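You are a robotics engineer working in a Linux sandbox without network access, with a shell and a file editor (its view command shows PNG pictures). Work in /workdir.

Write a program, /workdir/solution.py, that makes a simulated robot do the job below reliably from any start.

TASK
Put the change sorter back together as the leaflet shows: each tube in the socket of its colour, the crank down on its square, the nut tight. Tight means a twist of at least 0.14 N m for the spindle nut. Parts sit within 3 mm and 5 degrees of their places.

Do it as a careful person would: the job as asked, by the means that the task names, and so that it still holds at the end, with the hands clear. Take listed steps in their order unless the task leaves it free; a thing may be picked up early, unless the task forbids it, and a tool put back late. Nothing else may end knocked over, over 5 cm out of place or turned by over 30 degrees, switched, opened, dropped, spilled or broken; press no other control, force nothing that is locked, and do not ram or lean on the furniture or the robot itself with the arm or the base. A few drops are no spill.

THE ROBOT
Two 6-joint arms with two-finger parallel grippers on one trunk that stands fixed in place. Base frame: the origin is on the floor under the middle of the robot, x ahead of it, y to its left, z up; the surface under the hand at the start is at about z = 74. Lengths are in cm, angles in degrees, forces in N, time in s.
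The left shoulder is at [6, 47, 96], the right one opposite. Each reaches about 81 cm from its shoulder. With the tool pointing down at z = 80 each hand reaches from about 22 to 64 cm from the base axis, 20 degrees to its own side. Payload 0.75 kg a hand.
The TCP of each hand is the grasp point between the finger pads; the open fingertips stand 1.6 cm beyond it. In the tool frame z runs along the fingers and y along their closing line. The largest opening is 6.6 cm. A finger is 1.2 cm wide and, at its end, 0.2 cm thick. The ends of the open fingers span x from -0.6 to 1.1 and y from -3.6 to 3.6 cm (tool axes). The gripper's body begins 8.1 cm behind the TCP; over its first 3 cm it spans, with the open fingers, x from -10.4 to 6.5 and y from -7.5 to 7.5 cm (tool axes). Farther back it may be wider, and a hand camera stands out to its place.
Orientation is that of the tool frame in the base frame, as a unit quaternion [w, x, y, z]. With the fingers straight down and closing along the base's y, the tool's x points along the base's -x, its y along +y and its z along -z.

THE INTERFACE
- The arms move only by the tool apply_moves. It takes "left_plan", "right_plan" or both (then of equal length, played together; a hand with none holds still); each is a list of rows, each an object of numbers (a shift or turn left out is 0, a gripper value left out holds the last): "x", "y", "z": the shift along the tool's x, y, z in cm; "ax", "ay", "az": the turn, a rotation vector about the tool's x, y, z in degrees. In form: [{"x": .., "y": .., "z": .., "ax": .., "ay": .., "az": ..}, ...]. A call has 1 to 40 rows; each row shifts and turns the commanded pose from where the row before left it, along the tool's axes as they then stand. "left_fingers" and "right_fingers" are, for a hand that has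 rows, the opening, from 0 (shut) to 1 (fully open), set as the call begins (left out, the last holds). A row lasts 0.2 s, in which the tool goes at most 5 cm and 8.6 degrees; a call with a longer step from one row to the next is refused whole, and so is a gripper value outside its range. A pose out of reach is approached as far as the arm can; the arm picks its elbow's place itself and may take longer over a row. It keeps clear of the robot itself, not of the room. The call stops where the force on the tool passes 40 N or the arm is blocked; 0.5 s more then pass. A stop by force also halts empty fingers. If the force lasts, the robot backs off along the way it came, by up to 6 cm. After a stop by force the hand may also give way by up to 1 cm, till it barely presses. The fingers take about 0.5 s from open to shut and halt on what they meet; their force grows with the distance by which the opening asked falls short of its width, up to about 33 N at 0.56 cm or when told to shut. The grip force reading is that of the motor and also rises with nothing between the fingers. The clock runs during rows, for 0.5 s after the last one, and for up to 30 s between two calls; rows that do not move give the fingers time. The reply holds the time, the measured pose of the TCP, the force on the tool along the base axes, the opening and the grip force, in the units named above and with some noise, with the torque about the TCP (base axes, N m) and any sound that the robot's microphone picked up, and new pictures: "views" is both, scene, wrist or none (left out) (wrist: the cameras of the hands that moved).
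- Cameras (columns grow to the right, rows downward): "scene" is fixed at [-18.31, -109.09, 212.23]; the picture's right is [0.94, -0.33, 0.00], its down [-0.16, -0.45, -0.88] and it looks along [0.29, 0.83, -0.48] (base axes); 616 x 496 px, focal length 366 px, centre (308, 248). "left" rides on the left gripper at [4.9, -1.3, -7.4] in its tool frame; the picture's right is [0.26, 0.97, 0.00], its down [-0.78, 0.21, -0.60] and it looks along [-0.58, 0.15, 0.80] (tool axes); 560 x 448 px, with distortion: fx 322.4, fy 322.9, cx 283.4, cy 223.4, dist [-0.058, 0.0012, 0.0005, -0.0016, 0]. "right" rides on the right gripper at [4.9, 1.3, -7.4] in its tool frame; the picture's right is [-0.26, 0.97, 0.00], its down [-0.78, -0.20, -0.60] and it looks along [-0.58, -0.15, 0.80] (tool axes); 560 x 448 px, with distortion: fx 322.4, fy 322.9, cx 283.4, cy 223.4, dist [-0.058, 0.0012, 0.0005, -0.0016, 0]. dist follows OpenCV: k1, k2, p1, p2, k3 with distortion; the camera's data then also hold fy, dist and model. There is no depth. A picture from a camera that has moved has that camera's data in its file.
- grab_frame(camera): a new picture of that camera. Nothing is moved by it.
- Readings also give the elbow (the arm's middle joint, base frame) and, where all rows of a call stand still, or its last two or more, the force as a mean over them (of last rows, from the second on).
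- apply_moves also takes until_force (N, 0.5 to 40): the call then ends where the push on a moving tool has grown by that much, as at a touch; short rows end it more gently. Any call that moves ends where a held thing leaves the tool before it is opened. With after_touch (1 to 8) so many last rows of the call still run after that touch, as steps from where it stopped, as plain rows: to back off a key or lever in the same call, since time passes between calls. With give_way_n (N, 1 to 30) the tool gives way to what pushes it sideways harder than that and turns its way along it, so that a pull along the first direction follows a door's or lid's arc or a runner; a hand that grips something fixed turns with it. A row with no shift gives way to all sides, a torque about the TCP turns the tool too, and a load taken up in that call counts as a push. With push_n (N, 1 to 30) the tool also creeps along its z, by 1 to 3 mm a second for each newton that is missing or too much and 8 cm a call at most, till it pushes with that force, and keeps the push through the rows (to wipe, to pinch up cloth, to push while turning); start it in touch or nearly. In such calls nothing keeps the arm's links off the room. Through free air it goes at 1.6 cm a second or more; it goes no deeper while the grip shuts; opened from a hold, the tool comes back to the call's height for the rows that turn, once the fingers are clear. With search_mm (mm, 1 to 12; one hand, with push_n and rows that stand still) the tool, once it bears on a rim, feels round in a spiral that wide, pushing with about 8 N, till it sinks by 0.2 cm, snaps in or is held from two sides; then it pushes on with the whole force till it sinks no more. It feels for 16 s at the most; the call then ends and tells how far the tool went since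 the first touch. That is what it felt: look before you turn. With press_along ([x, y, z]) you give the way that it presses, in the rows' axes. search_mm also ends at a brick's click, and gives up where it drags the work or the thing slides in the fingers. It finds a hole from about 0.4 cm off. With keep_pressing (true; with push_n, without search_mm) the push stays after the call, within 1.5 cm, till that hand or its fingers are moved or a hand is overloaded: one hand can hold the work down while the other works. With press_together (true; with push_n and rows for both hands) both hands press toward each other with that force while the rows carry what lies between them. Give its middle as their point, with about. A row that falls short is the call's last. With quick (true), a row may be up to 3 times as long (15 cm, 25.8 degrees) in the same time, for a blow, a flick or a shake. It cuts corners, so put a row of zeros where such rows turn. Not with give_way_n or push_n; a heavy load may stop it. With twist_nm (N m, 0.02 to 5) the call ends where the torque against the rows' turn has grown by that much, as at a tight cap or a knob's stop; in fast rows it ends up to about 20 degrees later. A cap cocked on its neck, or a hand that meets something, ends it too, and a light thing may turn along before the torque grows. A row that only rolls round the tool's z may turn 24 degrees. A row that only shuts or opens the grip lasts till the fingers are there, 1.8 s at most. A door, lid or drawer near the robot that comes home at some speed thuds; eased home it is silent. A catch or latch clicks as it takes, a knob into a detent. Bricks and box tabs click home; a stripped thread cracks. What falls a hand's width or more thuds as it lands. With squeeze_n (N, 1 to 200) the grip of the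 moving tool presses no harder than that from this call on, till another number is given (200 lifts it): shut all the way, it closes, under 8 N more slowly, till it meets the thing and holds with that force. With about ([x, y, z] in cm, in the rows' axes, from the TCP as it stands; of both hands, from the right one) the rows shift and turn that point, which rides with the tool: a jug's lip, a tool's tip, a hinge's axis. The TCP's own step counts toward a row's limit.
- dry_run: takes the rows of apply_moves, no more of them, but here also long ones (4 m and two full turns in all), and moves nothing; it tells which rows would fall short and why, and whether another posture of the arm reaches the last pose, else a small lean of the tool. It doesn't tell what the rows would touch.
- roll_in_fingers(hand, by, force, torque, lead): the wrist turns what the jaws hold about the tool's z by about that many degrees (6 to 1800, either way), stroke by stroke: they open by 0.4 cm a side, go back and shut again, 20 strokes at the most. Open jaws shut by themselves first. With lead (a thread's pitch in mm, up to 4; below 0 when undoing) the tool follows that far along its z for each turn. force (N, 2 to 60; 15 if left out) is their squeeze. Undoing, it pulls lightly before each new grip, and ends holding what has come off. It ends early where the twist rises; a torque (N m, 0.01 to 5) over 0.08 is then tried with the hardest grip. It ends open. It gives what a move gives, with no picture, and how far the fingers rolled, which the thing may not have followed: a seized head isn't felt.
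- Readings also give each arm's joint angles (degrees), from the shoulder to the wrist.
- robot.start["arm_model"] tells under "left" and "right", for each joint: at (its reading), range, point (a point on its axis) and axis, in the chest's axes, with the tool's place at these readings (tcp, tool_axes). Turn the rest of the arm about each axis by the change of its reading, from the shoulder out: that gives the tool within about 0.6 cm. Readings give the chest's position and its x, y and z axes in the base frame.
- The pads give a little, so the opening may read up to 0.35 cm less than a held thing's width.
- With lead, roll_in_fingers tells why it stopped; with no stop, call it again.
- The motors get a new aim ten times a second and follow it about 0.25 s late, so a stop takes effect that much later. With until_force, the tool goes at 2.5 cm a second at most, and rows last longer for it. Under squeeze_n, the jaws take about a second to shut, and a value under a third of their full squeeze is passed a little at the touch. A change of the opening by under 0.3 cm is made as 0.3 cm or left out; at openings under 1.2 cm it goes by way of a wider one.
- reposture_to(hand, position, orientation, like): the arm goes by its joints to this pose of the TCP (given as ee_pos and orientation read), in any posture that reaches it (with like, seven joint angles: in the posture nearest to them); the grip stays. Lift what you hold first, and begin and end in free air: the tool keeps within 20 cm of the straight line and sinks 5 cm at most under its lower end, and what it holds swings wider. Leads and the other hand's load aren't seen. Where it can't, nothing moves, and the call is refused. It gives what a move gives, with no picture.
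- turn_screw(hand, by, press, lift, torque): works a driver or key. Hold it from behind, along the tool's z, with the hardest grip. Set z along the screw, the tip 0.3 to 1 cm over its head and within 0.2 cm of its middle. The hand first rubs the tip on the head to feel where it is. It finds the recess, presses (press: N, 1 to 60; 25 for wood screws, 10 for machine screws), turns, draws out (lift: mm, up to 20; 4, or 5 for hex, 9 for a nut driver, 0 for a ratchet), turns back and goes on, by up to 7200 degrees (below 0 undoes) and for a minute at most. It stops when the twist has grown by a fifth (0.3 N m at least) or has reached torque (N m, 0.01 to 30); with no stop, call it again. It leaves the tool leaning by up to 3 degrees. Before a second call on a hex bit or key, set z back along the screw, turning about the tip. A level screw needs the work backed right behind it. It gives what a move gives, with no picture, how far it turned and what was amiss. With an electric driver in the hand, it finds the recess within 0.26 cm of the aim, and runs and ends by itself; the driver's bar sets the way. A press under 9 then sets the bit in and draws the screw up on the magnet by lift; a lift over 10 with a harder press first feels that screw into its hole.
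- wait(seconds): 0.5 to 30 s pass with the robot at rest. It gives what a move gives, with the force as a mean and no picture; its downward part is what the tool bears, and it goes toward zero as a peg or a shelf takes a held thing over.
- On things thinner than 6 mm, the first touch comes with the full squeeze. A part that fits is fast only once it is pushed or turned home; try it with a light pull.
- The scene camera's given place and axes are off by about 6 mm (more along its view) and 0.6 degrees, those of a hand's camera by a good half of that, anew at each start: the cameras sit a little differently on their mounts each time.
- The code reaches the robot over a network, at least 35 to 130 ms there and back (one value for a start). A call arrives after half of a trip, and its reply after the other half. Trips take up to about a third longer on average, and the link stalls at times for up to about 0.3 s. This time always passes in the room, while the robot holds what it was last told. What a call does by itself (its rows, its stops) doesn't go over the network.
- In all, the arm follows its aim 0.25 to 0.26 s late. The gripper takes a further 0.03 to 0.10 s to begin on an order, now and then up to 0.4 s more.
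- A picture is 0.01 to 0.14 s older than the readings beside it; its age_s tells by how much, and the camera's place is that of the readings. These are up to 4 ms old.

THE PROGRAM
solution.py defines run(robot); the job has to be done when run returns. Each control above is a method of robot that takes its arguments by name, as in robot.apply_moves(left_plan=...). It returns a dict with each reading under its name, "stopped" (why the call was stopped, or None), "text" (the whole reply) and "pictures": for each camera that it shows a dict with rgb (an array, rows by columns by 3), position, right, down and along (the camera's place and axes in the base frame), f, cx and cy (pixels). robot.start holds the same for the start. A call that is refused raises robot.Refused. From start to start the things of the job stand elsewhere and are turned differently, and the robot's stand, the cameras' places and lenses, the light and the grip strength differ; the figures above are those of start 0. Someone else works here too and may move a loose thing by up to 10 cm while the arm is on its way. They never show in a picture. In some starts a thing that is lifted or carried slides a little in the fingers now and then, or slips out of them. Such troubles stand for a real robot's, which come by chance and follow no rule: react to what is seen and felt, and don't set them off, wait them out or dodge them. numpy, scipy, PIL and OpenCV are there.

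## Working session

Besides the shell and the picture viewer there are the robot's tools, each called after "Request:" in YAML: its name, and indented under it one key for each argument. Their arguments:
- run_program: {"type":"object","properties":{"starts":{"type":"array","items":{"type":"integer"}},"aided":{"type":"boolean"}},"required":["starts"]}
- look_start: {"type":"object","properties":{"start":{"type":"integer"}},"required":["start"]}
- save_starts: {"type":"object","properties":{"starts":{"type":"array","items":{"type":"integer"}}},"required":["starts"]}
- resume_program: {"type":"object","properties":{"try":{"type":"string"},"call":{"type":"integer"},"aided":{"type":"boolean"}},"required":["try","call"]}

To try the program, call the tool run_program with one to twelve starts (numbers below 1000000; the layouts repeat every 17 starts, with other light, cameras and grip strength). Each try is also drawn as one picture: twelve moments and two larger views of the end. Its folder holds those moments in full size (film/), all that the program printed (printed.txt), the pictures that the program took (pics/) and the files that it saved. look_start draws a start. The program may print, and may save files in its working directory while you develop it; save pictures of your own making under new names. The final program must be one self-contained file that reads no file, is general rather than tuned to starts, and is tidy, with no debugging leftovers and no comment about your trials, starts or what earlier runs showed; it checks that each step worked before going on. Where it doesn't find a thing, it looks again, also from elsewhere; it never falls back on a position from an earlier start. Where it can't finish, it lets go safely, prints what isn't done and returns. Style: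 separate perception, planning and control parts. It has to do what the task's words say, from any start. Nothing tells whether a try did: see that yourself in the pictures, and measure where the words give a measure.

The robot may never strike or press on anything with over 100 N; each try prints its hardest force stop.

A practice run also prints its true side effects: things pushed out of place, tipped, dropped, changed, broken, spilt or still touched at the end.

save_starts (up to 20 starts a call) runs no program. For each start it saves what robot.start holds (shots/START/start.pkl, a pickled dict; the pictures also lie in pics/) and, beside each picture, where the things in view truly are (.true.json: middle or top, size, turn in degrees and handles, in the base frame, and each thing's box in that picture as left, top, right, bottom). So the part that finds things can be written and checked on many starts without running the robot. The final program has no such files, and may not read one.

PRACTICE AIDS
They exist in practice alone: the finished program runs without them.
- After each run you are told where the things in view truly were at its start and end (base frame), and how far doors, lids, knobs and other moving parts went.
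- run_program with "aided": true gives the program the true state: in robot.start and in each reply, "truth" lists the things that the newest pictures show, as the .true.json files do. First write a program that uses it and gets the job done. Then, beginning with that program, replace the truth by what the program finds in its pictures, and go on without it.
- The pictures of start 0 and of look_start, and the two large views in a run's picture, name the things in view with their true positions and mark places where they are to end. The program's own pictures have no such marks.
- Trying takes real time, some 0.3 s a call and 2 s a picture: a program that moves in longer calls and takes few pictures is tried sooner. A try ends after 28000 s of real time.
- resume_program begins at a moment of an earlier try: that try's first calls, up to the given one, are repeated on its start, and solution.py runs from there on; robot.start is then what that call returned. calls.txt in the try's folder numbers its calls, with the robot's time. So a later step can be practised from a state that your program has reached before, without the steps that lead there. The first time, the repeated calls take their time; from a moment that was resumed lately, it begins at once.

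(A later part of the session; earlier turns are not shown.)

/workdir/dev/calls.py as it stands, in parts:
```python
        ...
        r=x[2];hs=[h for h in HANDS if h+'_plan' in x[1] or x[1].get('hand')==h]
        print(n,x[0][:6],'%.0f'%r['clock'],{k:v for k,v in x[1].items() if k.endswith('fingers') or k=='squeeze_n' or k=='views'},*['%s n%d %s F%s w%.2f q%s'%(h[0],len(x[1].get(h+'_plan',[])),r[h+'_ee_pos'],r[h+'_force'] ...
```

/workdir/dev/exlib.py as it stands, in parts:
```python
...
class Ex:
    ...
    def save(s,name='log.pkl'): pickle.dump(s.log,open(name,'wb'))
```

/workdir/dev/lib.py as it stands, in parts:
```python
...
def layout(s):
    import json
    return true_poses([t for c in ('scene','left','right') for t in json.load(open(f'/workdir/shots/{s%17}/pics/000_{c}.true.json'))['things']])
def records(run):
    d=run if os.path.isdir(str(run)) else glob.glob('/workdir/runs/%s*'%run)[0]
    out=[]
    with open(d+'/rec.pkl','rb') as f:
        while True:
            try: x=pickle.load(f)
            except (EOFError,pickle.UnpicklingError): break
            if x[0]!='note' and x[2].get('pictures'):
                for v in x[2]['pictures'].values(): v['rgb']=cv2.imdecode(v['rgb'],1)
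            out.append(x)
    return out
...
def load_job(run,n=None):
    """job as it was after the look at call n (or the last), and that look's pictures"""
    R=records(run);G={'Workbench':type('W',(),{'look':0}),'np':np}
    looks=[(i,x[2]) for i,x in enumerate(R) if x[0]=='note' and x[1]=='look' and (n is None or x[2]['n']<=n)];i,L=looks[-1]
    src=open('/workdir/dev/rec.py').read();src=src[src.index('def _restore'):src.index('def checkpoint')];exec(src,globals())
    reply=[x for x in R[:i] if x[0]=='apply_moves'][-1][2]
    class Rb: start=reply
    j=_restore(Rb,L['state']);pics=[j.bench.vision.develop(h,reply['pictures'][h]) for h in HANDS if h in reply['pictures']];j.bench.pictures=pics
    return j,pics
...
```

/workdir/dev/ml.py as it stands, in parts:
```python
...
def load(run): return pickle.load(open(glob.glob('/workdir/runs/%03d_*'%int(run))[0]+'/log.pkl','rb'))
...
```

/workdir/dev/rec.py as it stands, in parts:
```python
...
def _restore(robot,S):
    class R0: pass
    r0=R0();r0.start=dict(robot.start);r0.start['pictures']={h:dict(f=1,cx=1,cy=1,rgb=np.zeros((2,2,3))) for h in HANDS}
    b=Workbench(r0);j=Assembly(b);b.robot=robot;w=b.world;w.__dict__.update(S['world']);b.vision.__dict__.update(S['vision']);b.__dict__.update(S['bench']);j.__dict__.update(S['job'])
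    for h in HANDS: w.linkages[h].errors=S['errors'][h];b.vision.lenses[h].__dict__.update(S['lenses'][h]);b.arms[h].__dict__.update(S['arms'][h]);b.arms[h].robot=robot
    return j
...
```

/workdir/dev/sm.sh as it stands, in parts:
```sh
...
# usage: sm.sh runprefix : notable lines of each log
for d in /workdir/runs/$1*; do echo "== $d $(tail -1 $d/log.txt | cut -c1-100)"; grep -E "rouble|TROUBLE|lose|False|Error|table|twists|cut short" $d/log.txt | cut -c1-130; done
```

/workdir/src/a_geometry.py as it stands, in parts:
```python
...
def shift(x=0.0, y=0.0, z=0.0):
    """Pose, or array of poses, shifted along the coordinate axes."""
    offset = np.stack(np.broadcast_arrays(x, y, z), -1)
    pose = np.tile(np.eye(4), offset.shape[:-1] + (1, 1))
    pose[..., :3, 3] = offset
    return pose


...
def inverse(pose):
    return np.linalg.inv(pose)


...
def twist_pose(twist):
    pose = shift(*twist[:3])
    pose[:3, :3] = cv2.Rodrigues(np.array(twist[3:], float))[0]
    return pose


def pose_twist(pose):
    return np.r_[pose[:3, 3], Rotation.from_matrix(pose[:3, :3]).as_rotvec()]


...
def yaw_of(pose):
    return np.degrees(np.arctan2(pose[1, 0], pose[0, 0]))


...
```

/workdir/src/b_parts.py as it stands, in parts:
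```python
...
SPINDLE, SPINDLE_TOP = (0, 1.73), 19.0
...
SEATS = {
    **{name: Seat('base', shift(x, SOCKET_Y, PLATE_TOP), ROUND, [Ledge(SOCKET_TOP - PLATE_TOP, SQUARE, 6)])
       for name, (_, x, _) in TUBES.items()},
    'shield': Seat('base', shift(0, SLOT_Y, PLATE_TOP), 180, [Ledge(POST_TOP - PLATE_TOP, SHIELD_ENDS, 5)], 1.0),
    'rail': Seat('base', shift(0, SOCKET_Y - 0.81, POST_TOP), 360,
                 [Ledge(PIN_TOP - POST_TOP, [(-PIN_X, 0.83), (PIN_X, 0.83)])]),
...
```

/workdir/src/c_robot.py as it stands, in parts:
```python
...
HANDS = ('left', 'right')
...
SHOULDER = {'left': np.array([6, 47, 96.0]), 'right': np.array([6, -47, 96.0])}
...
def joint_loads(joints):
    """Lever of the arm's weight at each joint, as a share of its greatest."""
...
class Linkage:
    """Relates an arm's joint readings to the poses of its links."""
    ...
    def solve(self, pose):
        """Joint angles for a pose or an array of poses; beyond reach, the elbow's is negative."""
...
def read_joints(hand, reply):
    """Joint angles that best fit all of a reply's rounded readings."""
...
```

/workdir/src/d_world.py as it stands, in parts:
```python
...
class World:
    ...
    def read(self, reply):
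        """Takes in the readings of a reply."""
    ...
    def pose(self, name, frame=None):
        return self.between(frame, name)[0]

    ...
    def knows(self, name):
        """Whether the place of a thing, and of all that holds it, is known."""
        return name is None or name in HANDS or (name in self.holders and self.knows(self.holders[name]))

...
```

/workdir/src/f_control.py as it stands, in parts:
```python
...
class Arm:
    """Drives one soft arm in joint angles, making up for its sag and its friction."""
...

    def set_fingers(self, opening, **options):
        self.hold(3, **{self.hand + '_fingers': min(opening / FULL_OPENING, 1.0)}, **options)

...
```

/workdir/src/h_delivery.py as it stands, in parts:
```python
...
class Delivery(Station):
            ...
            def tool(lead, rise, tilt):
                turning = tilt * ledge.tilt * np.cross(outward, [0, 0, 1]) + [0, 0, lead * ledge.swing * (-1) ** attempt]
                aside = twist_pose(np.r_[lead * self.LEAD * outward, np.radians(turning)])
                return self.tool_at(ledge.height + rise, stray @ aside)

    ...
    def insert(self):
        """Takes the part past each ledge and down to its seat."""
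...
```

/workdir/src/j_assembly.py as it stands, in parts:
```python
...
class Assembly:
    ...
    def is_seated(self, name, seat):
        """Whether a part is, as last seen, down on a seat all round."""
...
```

View /workdir/v/a.png

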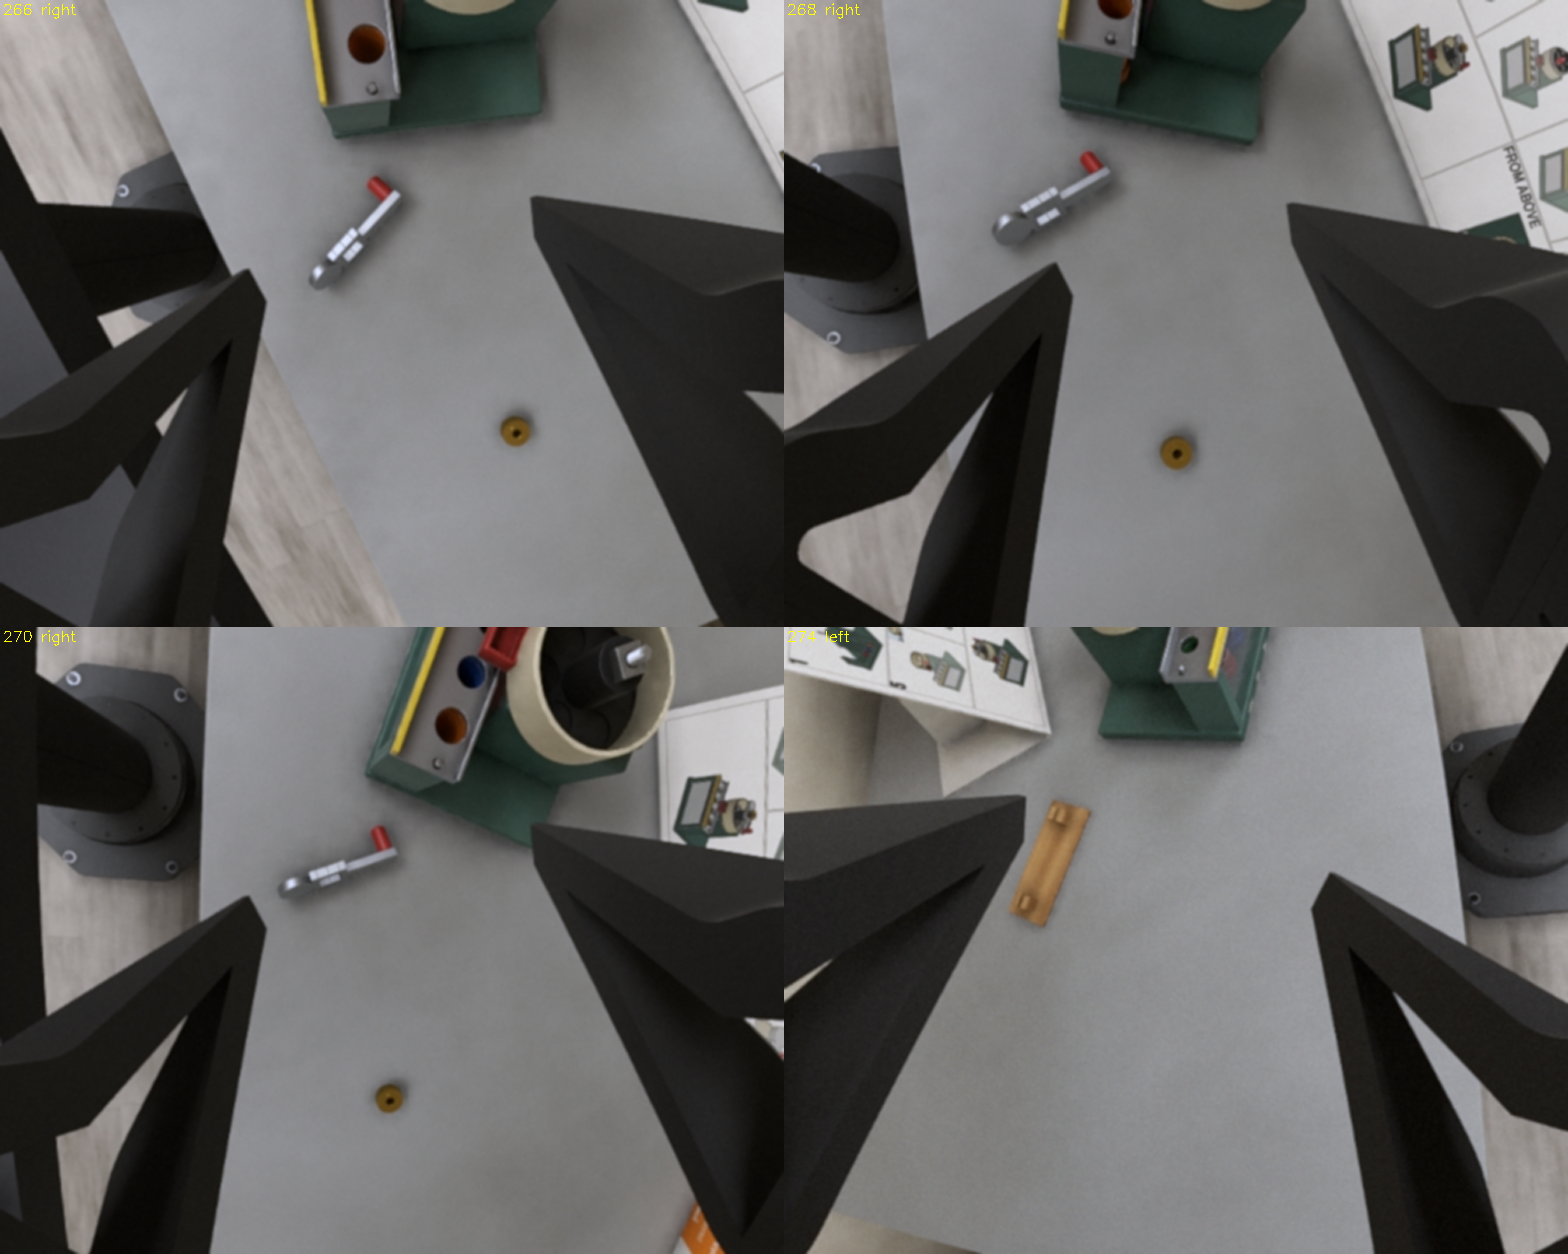

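```bash
cd /workdir; cat > dev/s3.py <<'E'
from lib import *
src=open('/workdir/dev/rec.py').read();exec(src[src.index('def _restore'):src.index('def checkpoint')])
for run in sys.argv[1:]:
    R=records(run);print(run)
    lo=[int(l.split()[0]) for l in open(glob.glob('/workdir/runs/%s*'%run)[0]+'/log.txt') if 'released nut' in l or 'station nut' in l][1]
    n=0;j=None
    for x in R:
        if x[0]=='start': start=x[2];continue
        if x[0]=='note':
            class Rb: pass
            Rb.start=start;j=_restore(Rb,x[2]['state']);continue
        n+=1
        if n>lo and j:
            w=j.world
            for h in HANDS:
                if x[1].get(h+'_fingers')==0 or (h+'_fingers' in x[1] and abs(x[1][h+'_fingers']-4.2/6.6)<.01):
                    T=inverse(w.pose('nut'))@w.linkages[h].tool(prev[h]);p=(T@shift(.22,0,1.1))[:3,3]-[0,0,1.15];e=T[:3,:3].T@(p*[1,1,0])
                    print(n,'shut' if x[1][h+'_fingers']==0 else '   end',h[0],'along %.2f side %.2f up %.2f'%(np.hypot(e[0],e[2])*np.sign(e[2]),e[1],p[2]),'w %.2f'%(x[2][h+'_gripper_width'] if x[1][h+'_fingers']==0 else pw[h]),prev[h].round(),'lag',j.bench.arms[h].lags[:,0] if x[1][h+'_fingers']==0 else '',j.bench.arms[h].lags[:,1] if x[1][h+'_fingers']==0 else '')
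        prev={h:read_joints(h,x[2]) for h in HANDS};pw={h:x[2][h+'_gripper_width'] for h in HANDS}
    for k,s in SEATS.items():
        if w.knows(k): print(k,pose_twist(inverse(s.pose)@w.pose(k,s.host))*[1,1,1,57,57,57],j.is_seated(k,s))
E
python3 dev/s3.py 031_start51 | cut -c1-170 | awk 'NR<24 || NR>44'; python3 dev/s3.py 031_start55 | cut -c1-170;  python3 dev/s3.py 031_start57 | cut -c1-170 | head -40
```

```text
031_start51
288    end l along -2.48 side 0.39 up 7.06 w 3.49 [-40.   4.  96. -16.  66.  48.] lag  
293 shut l along 0.03 side 0.02 up 0.11 w 2.69 [ -49.   19.   86.   -1.   75. -146.] lag [ 0.01 -0.08  0.72  0.05 -0.24  0.46] [-0.04  0.13 -0.03  0.13 -0.23  0.03]
295    end l along 0.19 side -0.00 up 0.03 w 2.71 [-49.  20.  84.  -1.  76.  33.] lag  
298 shut l along -0.10 side -0.24 up -0.08 w 2.71 [ -49.   19.   86.   -0.   75. -146.] lag [ 0.01 -0.08  0.72  0.05 -0.24  0.46] [-0.04  0.13 -0.03  0.13 -0.23  0.03]
300    end l along 0.28 side 0.02 up 0.02 w 2.71 [-50.  20.  84.  -1.  75.  33.] lag  
303 shut l along -0.06 side -0.07 up 0.07 w 2.71 [ -49.   19.   86.   -1.   75. -146.] lag [ 0.01 -0.08  0.72  0.05 -0.24  0.46] [-0.04  0.13 -0.03  0.13 -0.23  0.03]
305    end l along 0.28 side -0.01 up -0.01 w 2.73 [-50.  20.  84.  -1.  75.  33.] lag  
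309 shut l along -0.11 side -0.06 up 0.02 w 2.73 [ -49.   19.   86.   -1.   75. -146.] lag [-0.03 -0.09  0.57 -0.14 -0.14  0.52] [-0.03  0.13  0.    0.02 -0.2   0.11]
311    end l along 0.20 side 0.02 up -0.03 w 2.71 [-49.  20.  84.  -1.  75.  33.] lag  
313 shut l along -0.10 side -0.18 up 0.21 w 2.71 [ -49.   19.   86.   -0.   75. -146.] lag [-0.03 -0.09  0.57 -0.14 -0.14  0.52] [-0.03  0.13  0.    0.02 -0.2   0.11]
315    end l along 0.17 side 0.00 up 0.10 w 2.73 [-49.  20.  85.  -1.  75.  33.] lag  
317 shut l along -0.07 side -0.07 up 0.04 w 2.73 [ -49.   19.   86.   -1.   74. -146.] lag [-0.03 -0.09  0.57 -0.14 -0.14  0.52] [-0.03  0.13  0.    0.02 -0.2   0.11]
319    end l along 0.22 side 0.01 up 0.00 w 2.73 [-49.  20.  84.  -1.  75.  33.] lag  
323 shut l along -0.08 side -0.03 up 0.05 w 2.73 [ -49.   19.   86.   -1.   74. -146.] lag [-0.03 -0.09  0.57 -0.14 -0.13  0.47] [-0.03  0.13  0.    0.02 -0.2   0.1 ]
325    end l along 0.15 side -0.02 up 0.02 w 2.73 [-49.  20.  85.  -1.  75.  33.] lag  
327 shut l along -0.04 side 0.03 up 0.19 w 2.73 [ -49.   19.   86.   -1.   74. -146.] lag [-0.03 -0.09  0.57 -0.14 -0.13  0.47] [-0.03  0.13  0.    0.02 -0.2   0.1 ]
329    end l along 0.20 side -0.02 up 0.08 w 2.73 [-49.  20.  85.  -1.  75.  33.] lag  
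332 shut l along 0.01 side -0.05 up 0.30 w 2.73 [ -49.   19.   86.   -1.   74. -146.] lag [-0.03 -0.09  0.57 -0.14 -0.13  0.47] [-0.03  0.13  0.    0.02 -0.2   0.1 ]
334    end l along 0.17 side -0.01 up 0.16 w 2.75 [-49.  20.  85.  -1.  75.  33.] lag  
338 shut l along -0.15 side -0.04 up 0.18 w 2.75 [ -49.   19.   87.   -1.   74. -146.] lag [-0.03 -0.09  0.69 -0.08 -0.15  0.53] [-0.03  0.13 -0.01  0.04 -0.2   0.11]
340    end l along 0.19 side -0.01 up 0.09 w 2.77 [-49.  20.  85.  -1.  74.  33.] lag  
342 shut l along -0.05 side 0.11 up 0.08 w 2.77 [ -49.   19.   87.   -1.   74. -146.] lag [-0.03 -0.09  0.69 -0.08 -0.15  0.53] [-0.03  0.13 -0.01  0.04 -0.2   0.11]
nut [  0.11  -0.04  -0.74   1.13  -0.54 178.81] True
031_start55
275    end r along -4.37 side -0.02 up 5.59 w 3.48 [ 63.  51.  26. -30.  92.  74.] lag  
279    end r along -4.32 side 0.64 up 2.56 w 4.17 [ 33.  55.  22.  38.  96. -75.] lag  
283    end r along -4.15 side 0.58 up 2.41 w 4.17 [ 33.  55.  24.  39.  94. -76.] lag  
289 shut r along -0.28 side 0.18 up 0.22 w 2.77 [ 37.  51.  35.  38.  83. -81.] lag [ 0.08  0.44 -0.82 -0.06  0.35 -0.21] [ 0.07  0.02  0.13  0.19 -0.06  0.31]
291    end r along -0.08 side -0.22 up -0.17 w 2.75 [ 59.  50.  39. -31.  80.  78.] lag  
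294 shut r along -0.22 side 0.11 up -0.12 w 2.75 [ 37.  52.  35.  38.  83. -81.] lag [ 0.08  0.44 -0.82 -0.06  0.35 -0.21] [ 0.07  0.02  0.13  0.19 -0.06  0.31]
296    end r along 0.12 side -0.21 up -0.28 w 2.75 [ 59.  50.  38. -31.  80.  78.] lag  
298 shut r along -0.22 side 0.18 up 0.17 w 2.75 [ 37.  52.  35.  38.  83. -81.] lag [ 0.08  0.44 -0.82 -0.06  0.35 -0.21] [ 0.07  0.02  0.13  0.19 -0.06  0.31]
300    end r along 0.11 side -0.21 up -0.40 w 2.75 [ 59.  51.  38. -31.  80.  78.] lag  
304 shut r along -0.03 side 0.17 up -0.39 w 2.77 [ 37.  52.  36.  38.  82. -81.] lag [-0.06  0.12  0.39 -0.24  0.05 -0.23] [ 0.07  0.04  0.21  0.22 -0.03  0.31]
306    end r along 0.20 side -0.08 up 0.31 w 2.75 [ 59.  50.  38. -31.  80.  78.] lag  
309 shut r along -0.17 side 0.21 up -0.28 w 2.75 [ 37.  52.  36.  38.  82. -81.] lag [-0.06  0.12  0.39 -0.24  0.05 -0.23] [ 0.07  0.04  0.21  0.22 -0.03  0.31]
311    end r along 0.05 side -0.11 up 0.13 w 2.73 [ 59.  50.  38. -31.  80.  78.] lag  
313 shut r along -0.10 side 0.24 up -0.19 w 2.77 [ 37.  52.  36.  38.  82. -81.] lag [-0.06  0.12  0.39 -0.24  0.05 -0.23] [ 0.07  0.04  0.21  0.22 -0.03  0.31]
315    end r along 0.21 side -0.09 up 0.13 w 2.73 [ 59.  51.  37. -31.  81.  78.] lag  
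318 shut r along -0.09 side 0.07 up 0.18 w 2.77 [ 37.  51.  36.  38.  82. -81.] lag [ 0.07  0.08  0.85 -0.17 -0.15 -0.15] [ 0.08  0.04  0.25  0.21 -0.02  0.32]
320    end r along 0.32 side -0.07 up 0.48 w 2.73 [ 59.  50.  39. -31.  79.  78.] lag  
322 shut r along -0.19 side 0.07 up -0.12 w 2.77 [ 37.  52.  36.  38.  82. -81.] lag [ 0.07  0.08  0.85 -0.17 -0.15 -0.15] [ 0.08  0.04  0.25  0.21 -0.02  0.32]
324    end r along 0.45 side -0.10 up 0.24 w 2.73 [ 59.  50.  38. -31.  80.  78.] lag  
326 shut r along -0.10 side -0.10 up 0.16 w 2.77 [ 37.  52.  35.  39.  82. -81.] lag [ 0.07  0.08  0.85 -0.17 -0.15 -0.15] [ 0.08  0.04  0.25  0.21 -0.02  0.32]
328    end r along 0.48 side -0.10 up 0.35 w 2.73 [ 59.  51.  37. -31.  80.  78.] lag  
332 shut r along 0.14 side -0.03 up 0.09 w 2.77 [ 37.  53.  34.  38.  83. -82.] lag [-0.03 -0.06  0.94 -0.18 -0.13 -0.33] [ 0.07  0.05  0.26  0.21 -0.02  0.3 ]
334    end r along 0.42 side -0.10 up 0.33 w 2.73 [ 59.  50.  39. -31.  79.  78.] lag  
336 shut r along -0.01 side 0.11 up -0.08 w 2.75 [ 37.  53.  34.  38.  83. -81.] lag [-0.03 -0.06  0.94 -0.18 -0.13 -0.33] [ 0.07  0.05  0.26  0.21 -0.02  0.3 ]
338    end r along 0.38 side -0.07 up 0.12 w 2.75 [ 59.  50.  40. -31.  78.  78.] lag  
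341 shut r along -0.07 side -0.00 up 0.60 w 2.77 [ 37.  52.  35.  39.  83. -82.] lag [-0.03 -0.06  0.94 -0.18 -0.13 -0.33] [ 0.07  0.05  0.26  0.21 -0.02  0.3 ]
344    end r along 0.12 side 0.07 up 1.02 w 0.00 [ 41.  32.  70.  31.  46. -51.] lag  
347 shut r along 0.18 side 0.17 up 0.00 w 2.70 [ 37.  53.  35.  39.  83. -82.] lag [-0.02  0.37  0.9  -0.23 -0.13 -0.07] [ 0.07  0.01  0.26  0.21 -0.02  0.33]
349    end r along 0.36 side -0.09 up 0.54 w 2.70 [ 58.  49.  41. -30.  78.  77.] lag  
351 shut r along -0.04 side 0.19 up -0.17 w 2.75 [ 37.  55.  31.  39.  85. -82.] lag [-0.02  0.37  0.9  -0.23 -0.13 -0.07] [ 0.07  0.01  0.26  0.21 -0.02  0.33]
354    end r along 0.27 side -0.26 up 1.38 w 0.00 [ 39.  36.  62.  35.  56. -63.] lag  
357 shut r along -0.08 side -0.09 up 0.30 w 2.75 [ 36.  55.  30.  39.  85. -82.] lag [-0.02  0.37  0.9  -0.23 -0.13 -0.07] [ 0.07  0.01  0.26  0.21 -0.02  0.33]
360    end r along 0.26 side 0.08 up 1.19 w 0.00 [ 39.  36.  63.  35.  55. -62.] lag  
364 shut r along 0.24 side 0.01 up 0.27 w 3.20 [ 36.  59.  22.  39.  89. -82.] lag [-0.06 -0.18  0.56 -0.29  0.16 -0.15] [ 0.07  0.06  0.23  0.22 -0.04  0.32]
366    end r along -0.55 side 0.52 up 0.40 w 0.00 [ 59.  47.  44. -30.  74.  76.] lag  
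369 shut r along -0.58 side -0.37 up -0.10 w 4.15 [ 36.  59.  21.  39.  89. -81.] lag [-0.06 -0.18  0.56 -0.29  0.16 -0.15] [ 0.07  0.06  0.23  0.22 -0.04  0.32]
371    end r along -0.68 side 0.03 up -1.16 w 0.00 [ 59.  48.  44. -31.  75.  76.] lag  
374 shut r along 0.12 side 0.76 up -1.88 w 0.00 [ 36.  60.  22.  38.  91. -81.] lag [-0.06 -0.18  0.56 -0.29  0.16 -0.15] [ 0.07  0.06  0.23  0.22 -0.04  0.32]
376    end r along -0.26 side -0.07 up -1.51 w 0.00 [ 58.  49.  44. -30.  75.  76.] lag  
quarter tube [   0.06   -0.03   -0.01   -0.16    0.01 -179.04] True
dime tube [ -0.04  -0.    -0.01  -0.04   0.04 148.94] True
nickel tube [-0.01 -0.05  0.02  0.    0.35 59.34] True
penny tube [ 0.07 -0.04  0.01  0.24  0.07 89.47] True
shield [  -0.26    0.15    0.35   13.73   -7.01 -176.6 ] False
rail [-1.47  0.38  0.64 -0.24 -5.   10.2 ] False
bowl [ 0.02  0.03  0.01  0.12 -0.01 -0.2 ] True
disc [  0.11   0.     0.21  -0.41   0.16 152.67] True
crank [-0.02  0.08 -0.09 -0.51 -0.48 89.41] True
nut [ -0.02  -0.05  -0.62  -1.02  -0.88 154.28] True
031_start57
275 shut r along -0.13 side 0.05 up -0.41 w 2.75 [ 31.  57.  34.  42.  57. -61.] lag [ 0.06 -0.64  1.97  0.23 -0.76 -0.84] [ 0.12  0.44  0.85 -0.01 -0.01  0.1 ]
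283    end r along -5.90 side -0.27 up 4.61 w 3.49 [ 56.  45.  48. -49.  61.  72.] lag  
289 shut r along 0.01 side 0.01 up 0.06 w 2.77 [ 30.  61.  28.  48.  61. -67.] lag [ 0.   -0.27  1.79 -0.11 -0.55 -0.68] [ 0.02  0.49  0.85  0.02 -0.16  0.08]
291    end r along 0.39 side -0.11 up 0.10 w 2.81 [ 51.  58.  33. -49.  57.  67.] lag  
294 shut r along 0.06 side 0.23 up 0.28 w 2.75 [ 30.  61.  27.  48.  62. -66.] lag [ 0.   -0.27  1.79 -0.11 -0.55 -0.68] [ 0.02  0.49  0.85  0.02 -0.16  0.08]
296    end r along 0.32 side -0.09 up 0.02 w 2.71 [ 51.  59.  32. -49.  58.  67.] lag  
298 shut r along -0.00 side 0.04 up 0.14 w 2.77 [ 30.  61.  28.  48.  61. -67.] lag [ 0.   -0.27  1.79 -0.11 -0.55 -0.68] [ 0.02  0.49  0.85  0.02 -0.16  0.08]
300    end r along 0.36 side -0.10 up 0.09 w 2.75 [ 51.  59.  32. -49.  58.  67.] lag  
303 shut r along 0.04 side 0.18 up 0.14 w 2.77 [ 30.  60.  29.  49.  61. -67.] lag [-0.1  -1.13  2.93  0.44 -1.07 -1.46] [-0.02  0.58  1.   -0.05 -0.07 -0.01]
305    end r along 0.44 side -0.11 up 0.07 w 2.76 [ 51.  59.  33. -49.  57.  67.] lag  
308 shut r along 0.05 side 0.07 up 0.41 w 2.77 [ 30.  61.  28.  48.  62. -66.] lag [-0.1  -1.13  2.93  0.44 -1.07 -1.46] [-0.02  0.58  1.   -0.05 -0.07 -0.01]
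310    end r along 0.55 side -0.13 up 0.29 w 2.79 [ 51.  60.  31. -49.  58.  67.] lag  
312 shut r along 0.01 side -0.14 up -0.02 w 2.71 [ 30.  61.  27.  48.  61. -66.] lag [-0.1  -1.13  2.93  0.44 -1.07 -1.46] [-0.02  0.58  1.   -0.05 -0.07 -0.01]
314    end r along 0.42 side -0.12 up -0.02 w 2.73 [ 51.  59.  32. -49.  58.  67.] lag  
317 shut r along -0.00 side 0.12 up 0.07 w 2.77 [ 30.  61.  28.  48.  61. -67.] lag [-0.08 -0.95  2.79  0.31 -1.07 -1.43] [-0.02  0.56  0.99 -0.04 -0.07 -0.01]
319    end r along 0.41 side -0.11 up 0.16 w 2.77 [ 51.  58.  33. -50.  57.  68.] lag  
321 shut r along -0.07 side 0.08 up -0.09 w 2.77 [ 30.  60.  30.  49.  60. -67.] lag [-0.08 -0.95  2.79  0.31 -1.07 -1.43] [-0.02  0.56  0.99 -0.04 -0.07 -0.01]
323    end r along 0.29 side -0.12 up 0.00 w 2.73 [ 51.  59.  33. -50.  58.  68.] lag  
325 shut r along -0.11 side -0.07 up -0.25 w 2.76 [ 30.  61.  29.  48.  61. -67.] lag [-0.08 -0.95  2.79  0.31 -1.07 -1.43] [-0.02  0.56  0.99 -0.04 -0.07 -0.01]
327    end r along 0.39 side -0.12 up 0.11 w 2.77 [ 51.  59.  32. -50.  58.  68.] lag  
330 shut r along -0.05 side 0.21 up 0.01 w 2.77 [ 30.  60.  30.  49.  61. -67.] lag [-0.09 -1.83  4.3   0.67 -1.89 -2.09] [-0.02  0.64  1.12 -0.07  0.   -0.07]
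332    end r along 0.46 side -0.12 up 0.13 w 2.73 [ 51.  60.  31. -50.  58.  68.] lag  
334 shut r along -0.05 side 0.08 up -0.25 w 2.73 [ 30.  61.  28.  48.  62. -67.] lag [-0.09 -1.83  4.3   0.67 -1.89 -2.09] [-0.02  0.64  1.12 -0.07  0.   -0.07]
336    end r along 0.51 side -0.12 up 0.27 w 2.75 [ 51.  60.  31. -50.  58.  68.] lag  
339 shut r along 0.08 side 0.03 up -0.09 w 2.71 [ 30.  61.  28.  48.  61. -67.] lag [-0.09 -1.83  4.3   0.67 -1.89 -2.09] [-0.02  0.64  1.12 -0.07  0.   -0.07]
342    end r along 1.78 side -0.26 up 2.24 w 0.00 [ 48.  51.  45. -47.  41.  62.] lag  
346 shut r along 0.11 side -0.07 up 0.27 w 0.00 [ 30.  62.  25.  48.  62. -65.] lag [-0.11 -0.96  3.75  0.07 -1.19 -1.22] [-0.02  0.56  1.08 -0.02 -0.06  0.01]
350    end r along 0.52 side 0.01 up 2.45 w 0.00 [ 30.  63.  20.  47.  64. -64.] lag  
357 shut r along 0.13 side -0.17 up 0.82 w 0.00 [ 30.  62.  25.  48.  62. -66.] lag [ 0.04 -0.21  2.83 -0.31 -0.67 -0.37] [-0.04  0.56  1.19 -0.17  0.28 -0.17]
359    end r along 0.24 side 0.47 up 1.32 w 0.00 [ 51.  58.  31. -48.  57.  65.] lag  
362 shut r along -0.00 side -0.10 up 0.22 w 2.77 [ 30.  62.  26.  48.  62. -66.] lag [ 0.04 -0.21  2.83 -0.31 -0.67 -0.37] [-0.04  0.56  1.19 -0.17  0.28 -0.17]
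364    end r along 0.51 side -0.14 up 0.50 w 2.76 [ 51.  58.  33. -49.  56.  65.] lag  
367 shut r along 0.05 side -0.03 up 0.33 w 2.77 [ 30.  62.  26.  48.  62. -66.] lag [ 0.04 -0.21  2.83 -0.31 -0.67 -0.37] [-0.04  0.56  1.19 -0.17  0.28 -0.17]
369    end r along 0.50 side -0.14 up 0.18 w 2.77 [ 51.  59.  32. -48.  57.  65.] lag  
376    end r along 0.08 side 0.28 up -0.04 w 4.19 [ 51.  59.  32. -48.  57.  65.] lag  
378 shut r along 0.09 side 0.01 up 0.03 w 2.68 [ 30.  62.  26.  48.  62. -66.] lag [-0.07 -0.34  1.25 -0.33 -0.17 -0.26] [-0.07  0.54  0.88 -0.14  0.01 -0.26]
383    end r along 0.13 side -0.07 up -0.05 w 2.66 [ 51.  58.  33. -48.  57.  64.] lag  
387 shut r along -0.08 side 0.07 up 0.39 w 2.77 [ 30.  61.  28.  48.  61. -67.] lag [-0.11  0.3   0.82 -0.17 -0.07 -0.24] [-0.07  0.48  0.84 -0.15  0.   -0.26]
389    end r along 0.34 side -0.09 up 0.51 w 2.77 [ 51.  58.  34. -49.  56.  65.] lag  
```

```bash
cd /workdir; cat dev/t_plan.py dev/t_nut.py; python3 - <<'E'
import sys;sys.path.insert(0,'dev')
from lib import *
for s in range(17):
    L=layout(s);sp=(L['base']@shift(*SPINDLE))[:3,3]
    print(s,sp[:2],'yaw %.0f'%yaw_of(L['base']),['%.1f'%np.linalg.norm(sp[:2]-SHOULDER[h][:2]) for h in HANDS],{n[:4]:tuple(L[n][:2,3].round().astype(int).tolist()) for n in L if n not in('base','stand')})
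E
```

```text
from lib import *
LK=[Linkage(h) for h in HANDS];rng=np.random.default_rng(0)
for s in (map(int,sys.argv[1:]) if sys.argv[1:] else range(17)):
    W=layout(s);W.pop('leaflet',None);line='%2d '%s;t0=time.time()
    for n,seat in SEATS.items():
        ob=Obstacles(74,[(PARTS[k].shape,T) for k,T in W.items() if k!=n]+[(Workbench.LEAFLET,shift(z=74))])
        p=plan_transfer(LK,PARTS[n],W[n],W[seat.host],seat,ob,np.arange(-42,43,6) if n=='shield' else (0,));tag=''
        if p.cost>8 and n!='shield':
            r=plan_relay(LK,PARTS[n],W[n],W[seat.host],seat,ob,rng)
            if r.cost+2<p.cost: tag='R%s(%.0f,%.0f)%.1f '%(r.hand[0],*r.seat.pose[:2,3],r.cost);p=plan_transfer(LK,PARTS[n],shift(z=74)@r.seat.pose,W[seat.host],seat,ob)
        tg=equivalents(W[seat.host]@seat.pose,seat.turns)
        if p.hand is None: line+='| %-13s'%(n[:3]+' NONE');W[n]=tg[0];continue
        tl=180-lean_of(p.grasp.pose);tl*=-np.sign(p.grasp.pose[2,0]) if tl>1 else 1
        if lean_of(p.offset)>1: tag='T%.0f '%lean_of(p.offset)
        line+='| %-13s'%('%s %s%s%3.0f %.1f'%(n[:3],tag,p.hand[0],tl,p.cost));W[n]=tg[seat_costs(Linkage(p.hand),[p.grasp],W[seat.host],seat,ob).argmin()]
    print(line,'%.0fs'%(time.time()-t0),flush=True)
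from lib import *
L={h:Linkage(h) for h in HANDS}
for s in range(17):
    P=layout(s);B=P['base'];out=[]
    for cy in (0,90,180,270):
        bodies=[(PARTS['base'].shape,B)]+[(PARTS[n].shape,B@SEATS[n].pose) for n in SEATS if n not in('crank','nut')]+[(PARTS['crank'].shape,B@SEATS['disc'].pose@SEATS['crank'].pose@turn('z',cy))]
        ob=Obstacles(74,bodies);o=[]
        for h in HANDS:
            G=PARTS['nut'].grasps;c=seat_costs(L[h],G,B,SEATS['nut'],ob).min(1);i=(c+[g.cost for g in G]).argmin()
            o.append('%s%3.0f@%3.0f'%(h[0],800/c[i],(180-lean_of(G[i].pose))*np.sign(G[i].pose[2,0])))
        out.append(' '.join(o))
    print(s,(B@SEATS['nut'].pose)[:2,3],P['nut'][:2,3],' | '.join(out))
0 [35.08 12.99] yaw 97 ['44.7', '66.7'] {'dime': (38, 54), 'penn': (38, 27), 'nick': (30, 29), 'quar': (66, 27), 'shie': (57, 43), 'rail': (39, 41), 'bowl': (57, -4), 'disc': (47, -20), 'cran': (34, -29), 'nut': (38, -10), 'leaf': (77, -5)}
1 [54.18  1.32] yaw -6 ['66.4', '68.2'] {'dime': (38, 35), 'penn': (47, 42), 'nick': (51, 20), 'quar': (34, 3), 'shie': (69, 21), 'rail': (36, 16), 'bowl': (53, -23), 'disc': (52, -45), 'cran': (31, -17), 'nut': (41, -15)}
2 [40.61 -6.82] yaw -173 ['64.0', '53.0'] {'dime': (31, 28), 'penn': (49, 8), 'nick': (21, 17), 'quar': (38, 10), 'shie': (53, 23), 'rail': (40, 32), 'bowl': (50, -25), 'disc': (34, -40), 'cran': (26, -22), 'nut': (58, -40)}
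3 [54.22  6.02] yaw -96 ['63.3', '71.7'] {'dime': (39, 19), 'penn': (34, 28), 'nick': (29, 38), 'quar': (33, 4), 'shie': (59, 30), 'rail': (47, 34), 'bowl': (49, -19), 'disc': (55, -35), 'cran': (31, 15), 'nut': (36, -23)}
4 [46.71 -0.92] yaw -173 ['62.9', '61.5'] {'dime': (36, 36), 'penn': (30, -3), 'nick': (36, 31), 'quar': (34, 15), 'shie': (59, 29), 'rail': (44, 26), 'bowl': (52, -23), 'disc': (46, -44), 'cran': (32, -25), 'nut': (57, -41)}
5 [48.53 -5.  ] yaw -90 ['67.2', '59.8'] {'dime': (42, 8), 'penn': (33, -7), 'nick': (30, 0), 'quar': (45, 42), 'shie': (46, 19), 'rail': (36, 17), 'bowl': (57, -27), 'disc': (59, -46), 'cran': (31, -22), 'nut': (42, -31)}
6 [58.53  0.  ] yaw -90 ['70.5', '70.5'] {'dime': (43, -10), 'penn': (50, 38), 'nick': (80, 31), 'quar': (44, 8), 'shie': (62, 25), 'rail': (46, 24), 'bowl': (57, -21), 'disc': (48, -40), 'cran': (43, -30), 'nut': (39, -5)}
7 [47.73  2.42] yaw -86 ['61.1', '64.7'] {'dime': (30, 31), 'penn': (51, 30), 'nick': (32, 22), 'quar': (51, 44), 'shie': (62, 27), 'rail': (42, 25), 'bowl': (41, -21), 'disc': (60, -34), 'cran': (36, -36), 'nut': (29, -6)}
8 [58.2  -4.85] yaw -112 ['73.6', '67.1'] {'dime': (42, 19), 'penn': (50, 37), 'nick': (33, 23), 'quar': (61, 26), 'shie': (68, 18), 'rail': (37, 2), 'bowl': (59, -38), 'disc': (38, -36), 'cran': (35, -18), 'nut': (40, -26)}
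9 [50.32  3.12] yaw -45 ['62.4', '66.9'] {'dime': (62, 19), 'penn': (31, 13), 'nick': (28, 18), 'quar': (29, 6), 'shie': (55, 28), 'rail': (43, 25), 'bowl': (53, -21), 'disc': (52, -46), 'cran': (40, -24), 'nut': (50, -32)}
10 [52.23 -0.18] yaw -86 ['66.1', '65.8'] {'dime': (36, 6), 'penn': (41, -16), 'nick': (37, 11), 'quar': (36, 23), 'shie': (54, 21), 'rail': (45, 22), 'bowl': (53, -21), 'disc': (56, -36), 'cran': (40, -38), 'nut': (33, -12)}
11 [55.37  2.35] yaw -105 ['66.6', '69.8'] {'dime': (38, 28), 'penn': (36, 4), 'nick': (40, 21), 'quar': (43, 33), 'shie': (72, 24), 'rail': (50, 25), 'bowl': (52, -24), 'disc': (58, -43), 'cran': (36, -14), 'nut': (48, -36)}
12 [56.5  11.25] yaw -112 ['61.9', '77.1'] {'dime': (34, 40), 'penn': (36, 26), 'nick': (35, 31), 'quar': (38, 15), 'shie': (66, 37), 'rail': (46, 40), 'bowl': (51, -15), 'disc': (50, -30), 'cran': (39, -13), 'nut': (45, -4)}
13 [46.92  4.98] yaw -84 ['58.7', '66.2'] {'dime': (49, 19), 'penn': (38, 32), 'nick': (33, 33), 'quar': (59, 6), 'shie': (57, 30), 'rail': (47, 32), 'bowl': (52, -20), 'disc': (37, -37), 'cran': (31, 17), 'nut': (41, -15)}
14 [56.62 -3.15] yaw -95 ['71.3', '67.0'] {'dime': (53, 44), 'penn': (36, 40), 'nick': (39, 9), 'quar': (32, 13), 'shie': (63, 18), 'rail': (46, 25), 'bowl': (47, -24), 'disc': (60, -41), 'cran': (43, -42), 'nut': (38, -7)}
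15 [52.53  4.32] yaw -86 ['63.1', '69.3'] {'dime': (29, 33), 'penn': (30, 28), 'nick': (34, 43), 'quar': (52, 32), 'shie': (61, 33), 'rail': (44, 30), 'bowl': (60, -15), 'disc': (40, -15), 'cran': (30, 4), 'nut': (38, -36)}
16 [51.79  2.78] yaw 173 ['63.7', '67.6'] {'dime': (60, 21), 'penn': (53, 22), 'nick': (35, 18), 'quar': (31, 11), 'shie': (51, 35), 'rail': (40, 38), 'bowl': (55, -14), 'disc': (61, -36), 'cran': (36, -20), 'nut': (48, -30)}
```

```bash
cd /workdir; cat > dev/s4.py <<'E'
from lib import *
D=[]
for d in sorted(glob.glob('/workdir/runs/031*')+glob.glob('/workdir/runs/025*')):
    f=open(d+'/rec.pkl','rb');C={}
    while True:
        try: x=pickle.load(f)
        except Exception: break
        if x[0]=='reposture_to':
            T=shift(*x[1]['position']);T[:3,:3]=Rotation.from_quat(np.roll(x[1]['orientation'],-1)).as_matrix();C[x[1]['hand']]=T
        if x[0]=='apply_moves':
            for h in HANDS:
                rows=x[1].get(h+'_plan',[]);q0=Linkage(h).solve(C[h]) if h in C else None
                for r in rows:
                    if r: C[h]=C[h]@twist_pose(np.r_[r['x'],r['y'],r['z'],np.radians([r['ax'],r['ay'],r['az']])])
                if any(rows) and not x[2]['stopped'] and len(rows)<40:
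                    q=Linkage(h).solve(C[h]);m=read_joints(h,x[2]);D.append([*q,*(m-q-Arm.SAG*joint_loads(m)),*(q-q0),x[2][h+'_gripper_width']])
D=np.array(D);np.save('/workdir/dev/s4.npy',D)
for lo,hi in ((0,20),(20,23),(23,26),(26,29),(29,32),(32,36),(36,42),(42,50),(50,60),(60,80),(80,180)):
    for s in(-1,1):
        k=(D[:,2]>=lo)&(D[:,2]<hi)&(D[:,14]*s>1)
        if k.sum()>2: print(lo,hi,s,k.sum(),np.median(D[k,6:12],0),D[k,6:12].std(0))
E
python3 dev/s4.py
```

```text
0 20 -1 5 [-0.03 -0.93  3.53  0.08 -1.67  0.02] [1.74 2.02 2.12 0.34 0.75 1.62]
20 23 -1 31 [-0.03 -0.42  1.13 -0.17 -0.07 -0.35] [0.2  0.82 1.23 0.38 0.73 0.46]
23 26 -1 34 [-0.07 -0.42  1.41  0.26 -0.25 -0.47] [0.78 0.94 1.9  0.41 0.89 0.93]
26 29 -1 50 [-0.13 -0.3   1.25  0.22 -0.22 -0.01] [0.43 0.68 1.05 0.36 0.51 0.36]
26 29 1 13 [-0.1  -0.58  1.69  0.06 -0.66  0.2 ] [0.21 0.77 1.21 0.23 0.52 0.77]
29 32 -1 22 [-0.01  0.11  0.31  0.08  0.19 -0.11] [0.14 0.4  0.84 0.31 0.41 0.3 ]
29 32 1 24 [-0.21 -0.83  1.64  0.07 -0.64  0.11] [0.28 0.61 1.18 0.27 0.47 0.46]
32 36 -1 46 [-0.04  0.15  0.38 -0.05  0.05 -0.17] [0.21 0.45 0.71 0.34 0.39 0.34]
32 36 1 65 [-0.13 -0.4   1.02 -0.02 -0.22  0.03] [0.77 0.72 0.91 0.23 0.46 0.53]
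36 42 -1 43 [0.01 0.15 0.19 0.03 0.2  0.03] [0.95 0.86 1.04 0.28 0.57 0.64]
36 42 1 44 [-0.06 -0.03  0.28  0.07 -0.02 -0.04] [1.08 0.93 1.08 0.26 0.53 0.73]
42 50 -1 64 [0.04 0.06 0.34 0.01 0.07 0.01] [0.12 0.3  0.53 0.28 0.37 0.22]
42 50 1 87 [ 0.04  0.32  0.38  0.06 -0.   -0.  ] [0.9  0.74 0.73 0.25 0.33 0.51]
50 60 -1 107 [0.   0.15 0.25 0.03 0.09 0.02] [0.49 0.6  1.   0.49 0.32 0.55]
50 60 1 111 [ 0.01  0.28  0.17  0.    0.15 -0.01] [0.42 0.47 0.52 0.22 0.37 0.38]
60 80 -1 189 [0.01 0.18 0.14 0.02 0.07 0.01] [0.15 0.3  0.42 0.26 0.28 0.26]
60 80 1 200 [0.01 0.34 0.14 0.01 0.01 0.05] [0.37 0.44 0.45 0.24 0.3  0.32]
80 180 -1 146 [ 0.03  0.12  0.14  0.11 -0.01 -0.05] [0.63 0.56 0.62 0.6  0.34 0.39]
80 180 1 355 [0.01 0.1  0.13 0.04 0.03 0.03] [1.08 0.61 0.81 0.62 0.39 0.52]
```

```bash
cd /workdir; cat dev/sub.py; python3 dev/s3.py 031_start51 | tail -10;  grep -n "" runs/031_start51*/log.txt | sed -n 55,100p | cut -c1-150; python3 - <<'E'
import json
for t in json.load(open('/workdir/shots/0/pics/000_scene.true.json'))['things']: print(t)
E
```

```text
def sub(p,*pairs):
    p='/workdir/src/'+p if '/' not in p else p
    s=open(p).read()
    for a,b in pairs:
        assert s.count(a)==1,(p,a,s.count(a))
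        s=s.replace(a,b)
    open(p,'w').write(s)
quarter tube [  0.04   0.04   0.02  -0.05   0.23 178.87] True
dime tube [   0.04    0.06   -0.01   -0.25    0.03 -163.95] True
nickel tube [-0.05  0.02  0.02 -0.12  0.63 89.4 ] True
penny tube [-0.02  0.03 -0.12 -0.29  0.11 89.69] True
shield [ 0.08 -0.   -0.04 -0.19  0.18 -0.05] True
rail [ 0.03  0.    0.03  0.2   0.05 -0.01] True
bowl [ 0.01 -0.03 -0.02 -0.    0.59  0.42] True
disc [ -0.38  -0.11   0.8    1.54  -1.13 -58.08] False
crank [ 0.16  0.55 -0.72 -1.93  0.22 -2.43] False
nut [  0.11  -0.04  -0.74   1.13  -0.54 178.81] True
55:152  336 home rail [-0.05 0.06 0.05 | -0.2 0.1 0.1]
56:155  340 released rail True [0.00 0.02 0.06 | 0.8 -0.1 -0.1] True
57:155  340 CHECKPOINT done rail
58:155  340 pick bowl left 5.05 lean 40 tip 0 base
59:161  351 grip bowl 0.29 0.34 [-0.05 0.00 0.06 | -0.0 -0.2 -0.0]
60:163  354 station bowl base left 1.72 0
61:170  382 CHECKPOINT hover bowl
62:171  383 aimed bowl [-0.03 -0.01 7.84 | -0.1 0.2 0.0]
63:173  386 landed bowl 0 [-0.01 0.03 6.46 | -0.1 -0.5 0.1] -0.79 True
64:175  390 lower bowl [-0.14 0.34 5.30 | -1.3 0.3 0.2]
65:177  393 lower bowl [-0.22 0.52 4.67 | -1.4 0.3 -0.2]
66:179  396 lower bowl [-0.28 0.52 4.63 | -1.9 0.8 -0.1]
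67:179  396 trouble in seat the bowl jams
68:180  399 trouble the bowl jams
69:182  400 station bowl base left 2.20 0
70:186  407 CHECKPOINT hover bowl
71:187  408 aimed bowl [0.08 -0.04 7.73 | -0.2 -0.2 -0.1]
72:189  412 landed bowl 0 [0.02 0.15 6.50 | 0.3 -0.3 -0.1] -0.75 True
73:191  415 lower bowl [-0.04 0.04 4.00 | 0.2 0.1 -0.1]
74:193  418 lower bowl [0.01 -0.02 1.64 | 0.1 -0.2 -0.3]
75:194  419 aimed bowl [0.06 -0.00 1.20 | 0.1 -0.0 1.7]
76:196  422 landed bowl 0 [0.03 0.12 0.12 | 0.4 -0.3 -0.3] -0.57 True
77:197  424 home bowl [-0.01 0.02 0.03 | -0.1 -0.1 -0.1]
78:200  429 released bowl True [-0.01 -0.00 0.02 | 0.2 -0.3 0.2] True
79:200  429 CHECKPOINT done bowl
80:200  429 pick disc right 3.01 lean 35 tip 0 base
81:208  447 grip disc 3.23 3.05 [-0.01 -0.00 -0.06 | 0.0 0.1 -0.0]
82:210  450 station disc base right 1.15 0
83:216  471 CHECKPOINT hover disc
84:218  474 aimed disc [0.16 -0.38 7.35 | -0.2 0.1 -1.5]
85:220  477 landed disc 0 [0.27 -0.41 6.79 | -0.5 0.8 -1.1] -0.03 False
86:224  482 aimed disc [0.11 -0.24 7.13 | -0.3 0.1 -1.3]
87:226  485 landed disc 1 [-0.06 -0.10 5.89 | 0.3 -0.1 -0.9] -0.93 True
88:228  488 lower disc [0.05 -0.06 3.53 | 0.4 -0.1 -0.8]
89:230  492 lower disc [-0.02 -0.05 0.96 | 0.2 0.2 -0.9]
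90:231  494 home disc [-0.03 -0.14 0.22 | -0.1 0.3 -0.9]
91:234  498 released disc True [0.01 -0.07 0.10 | 0.0 -0.2 0.6] True
92:234  498 CHECKPOINT done disc
93:234  498 pick crank right 4.88 lean 35 tip 0 disc
94:242  512 grip crank 3.13 3.20 [1.06 0.00 -0.52 | -0.0 1.9 -0.0]
95:244  515 station crank disc right 1.63 0
96:248  527 CHECKPOINT hover crank
97:250  530 lower crank [0.45 -0.12 3.08 | 0.9 -1.6 -2.3]
98:252  533 aimed crank [0.16 -0.07 2.41 | -2.3 2.4 -1.8]
99:254  537 landed crank 0 [0.10 0.11 0.07 | 0.6 0.2 -2.2] -0.73 True
100:255  539 home crank [0.07 0.12 0.23 | 0.4 0.2 -1.7]
{'name': 'change sorter base', 'centre': [36.8, 13.2, 83.5], 'size': [19.0, 18.0, 19.0], 'yaw': 97.0, 'tilt': 0, 'foot_top_z': [74.0, 93.0], 'box': [308, 333, 358, 371]}
{'name': 'dime tube', 'centre': [38.3, 54.4, 77.7], 'size': [2.3, 2.3, 7.5], 'yaw': -87.0, 'tilt': 0, 'foot_top_z': [74.0, 81.5], 'box': [305, 300, 309, 313]}
{'name': 'penny tube', 'centre': [38.5, 27.2, 77.7], 'size': [2.4, 2.4, 7.5], 'yaw': -52.0, 'tilt': 0, 'foot_top_z': [74.0, 81.5], 'box': [322, 330, 327, 342]}
{'name': 'nickel tube', 'centre': [29.9, 28.6, 77.7], 'size': [2.6, 2.6, 7.5], 'yaw': 161.0, 'tilt': 0, 'foot_top_z': [74.0, 81.5], 'box': [306, 331, 311, 345]}
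{'name': 'quarter tube', 'centre': [66.2, 26.7, 77.7], 'size': [2.9, 2.9, 7.5], 'yaw': 159.0, 'tilt': 0, 'foot_top_z': [74.0, 81.5], 'box': [368, 318, 375, 332]}
{'name': 'front shield', 'centre': [56.8, 43.4, 78.2], 'size': [16.4, 0.4, 7.6], 'yaw': -85.0, 'tilt': 2, 'foot_top_z': [74.4, 82.0]}
{'name': 'coin rail', 'centre': [39.1, 41.3, 74.8], 'size': [18.2, 5.1, 1.6], 'yaw': -86.0, 'tilt': 0, 'foot_top_z': [74.0, 75.6], 'box': [306, 313, 326, 336]}
{'name': 'hopper bowl', 'centre': [56.4, -3.9, 75.9], 'size': [10.5, 14.0, 3.8], 'yaw': -29.0, 'tilt': 0, 'foot_top_z': [74.0, 77.8], 'box': [372, 361, 395, 387]}
{'name': 'pocket disc', 'centre': [46.9, -20.5, 76.7], 'size': [9.2, 9.2, 5.4], 'yaw': 18.0, 'tilt': 0, 'foot_top_z': [74.0, 79.4], 'box': [373, 399, 394, 419]}
{'name': 'hand crank', 'centre': [32.8, -28.8, 75.6], 'size': [11.1, 3.2, 3.2], 'yaw': 143.0, 'tilt': 0, 'foot_top_z': [74.0, 77.2], 'box': [349, 427, 377, 443]}
{'name': 'spindle nut', 'centre': [37.6, -9.6, 74.7], 'size': [2.8, 2.8, 1.4], 'yaw': -20.0, 'tilt': 0, 'foot_top_z': [74.0, 75.4], 'box': [350, 391, 356, 398]}
{'name': 'leaflet', 'centre': [77.1, -4.8, 87.3], 'size': [42.0, 19.3, 26.5], 'yaw': -94.0, 'tilt': 0, 'foot_top_z': [74.0, 100.5], 'box': [385, 296, 469, 405]}
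```

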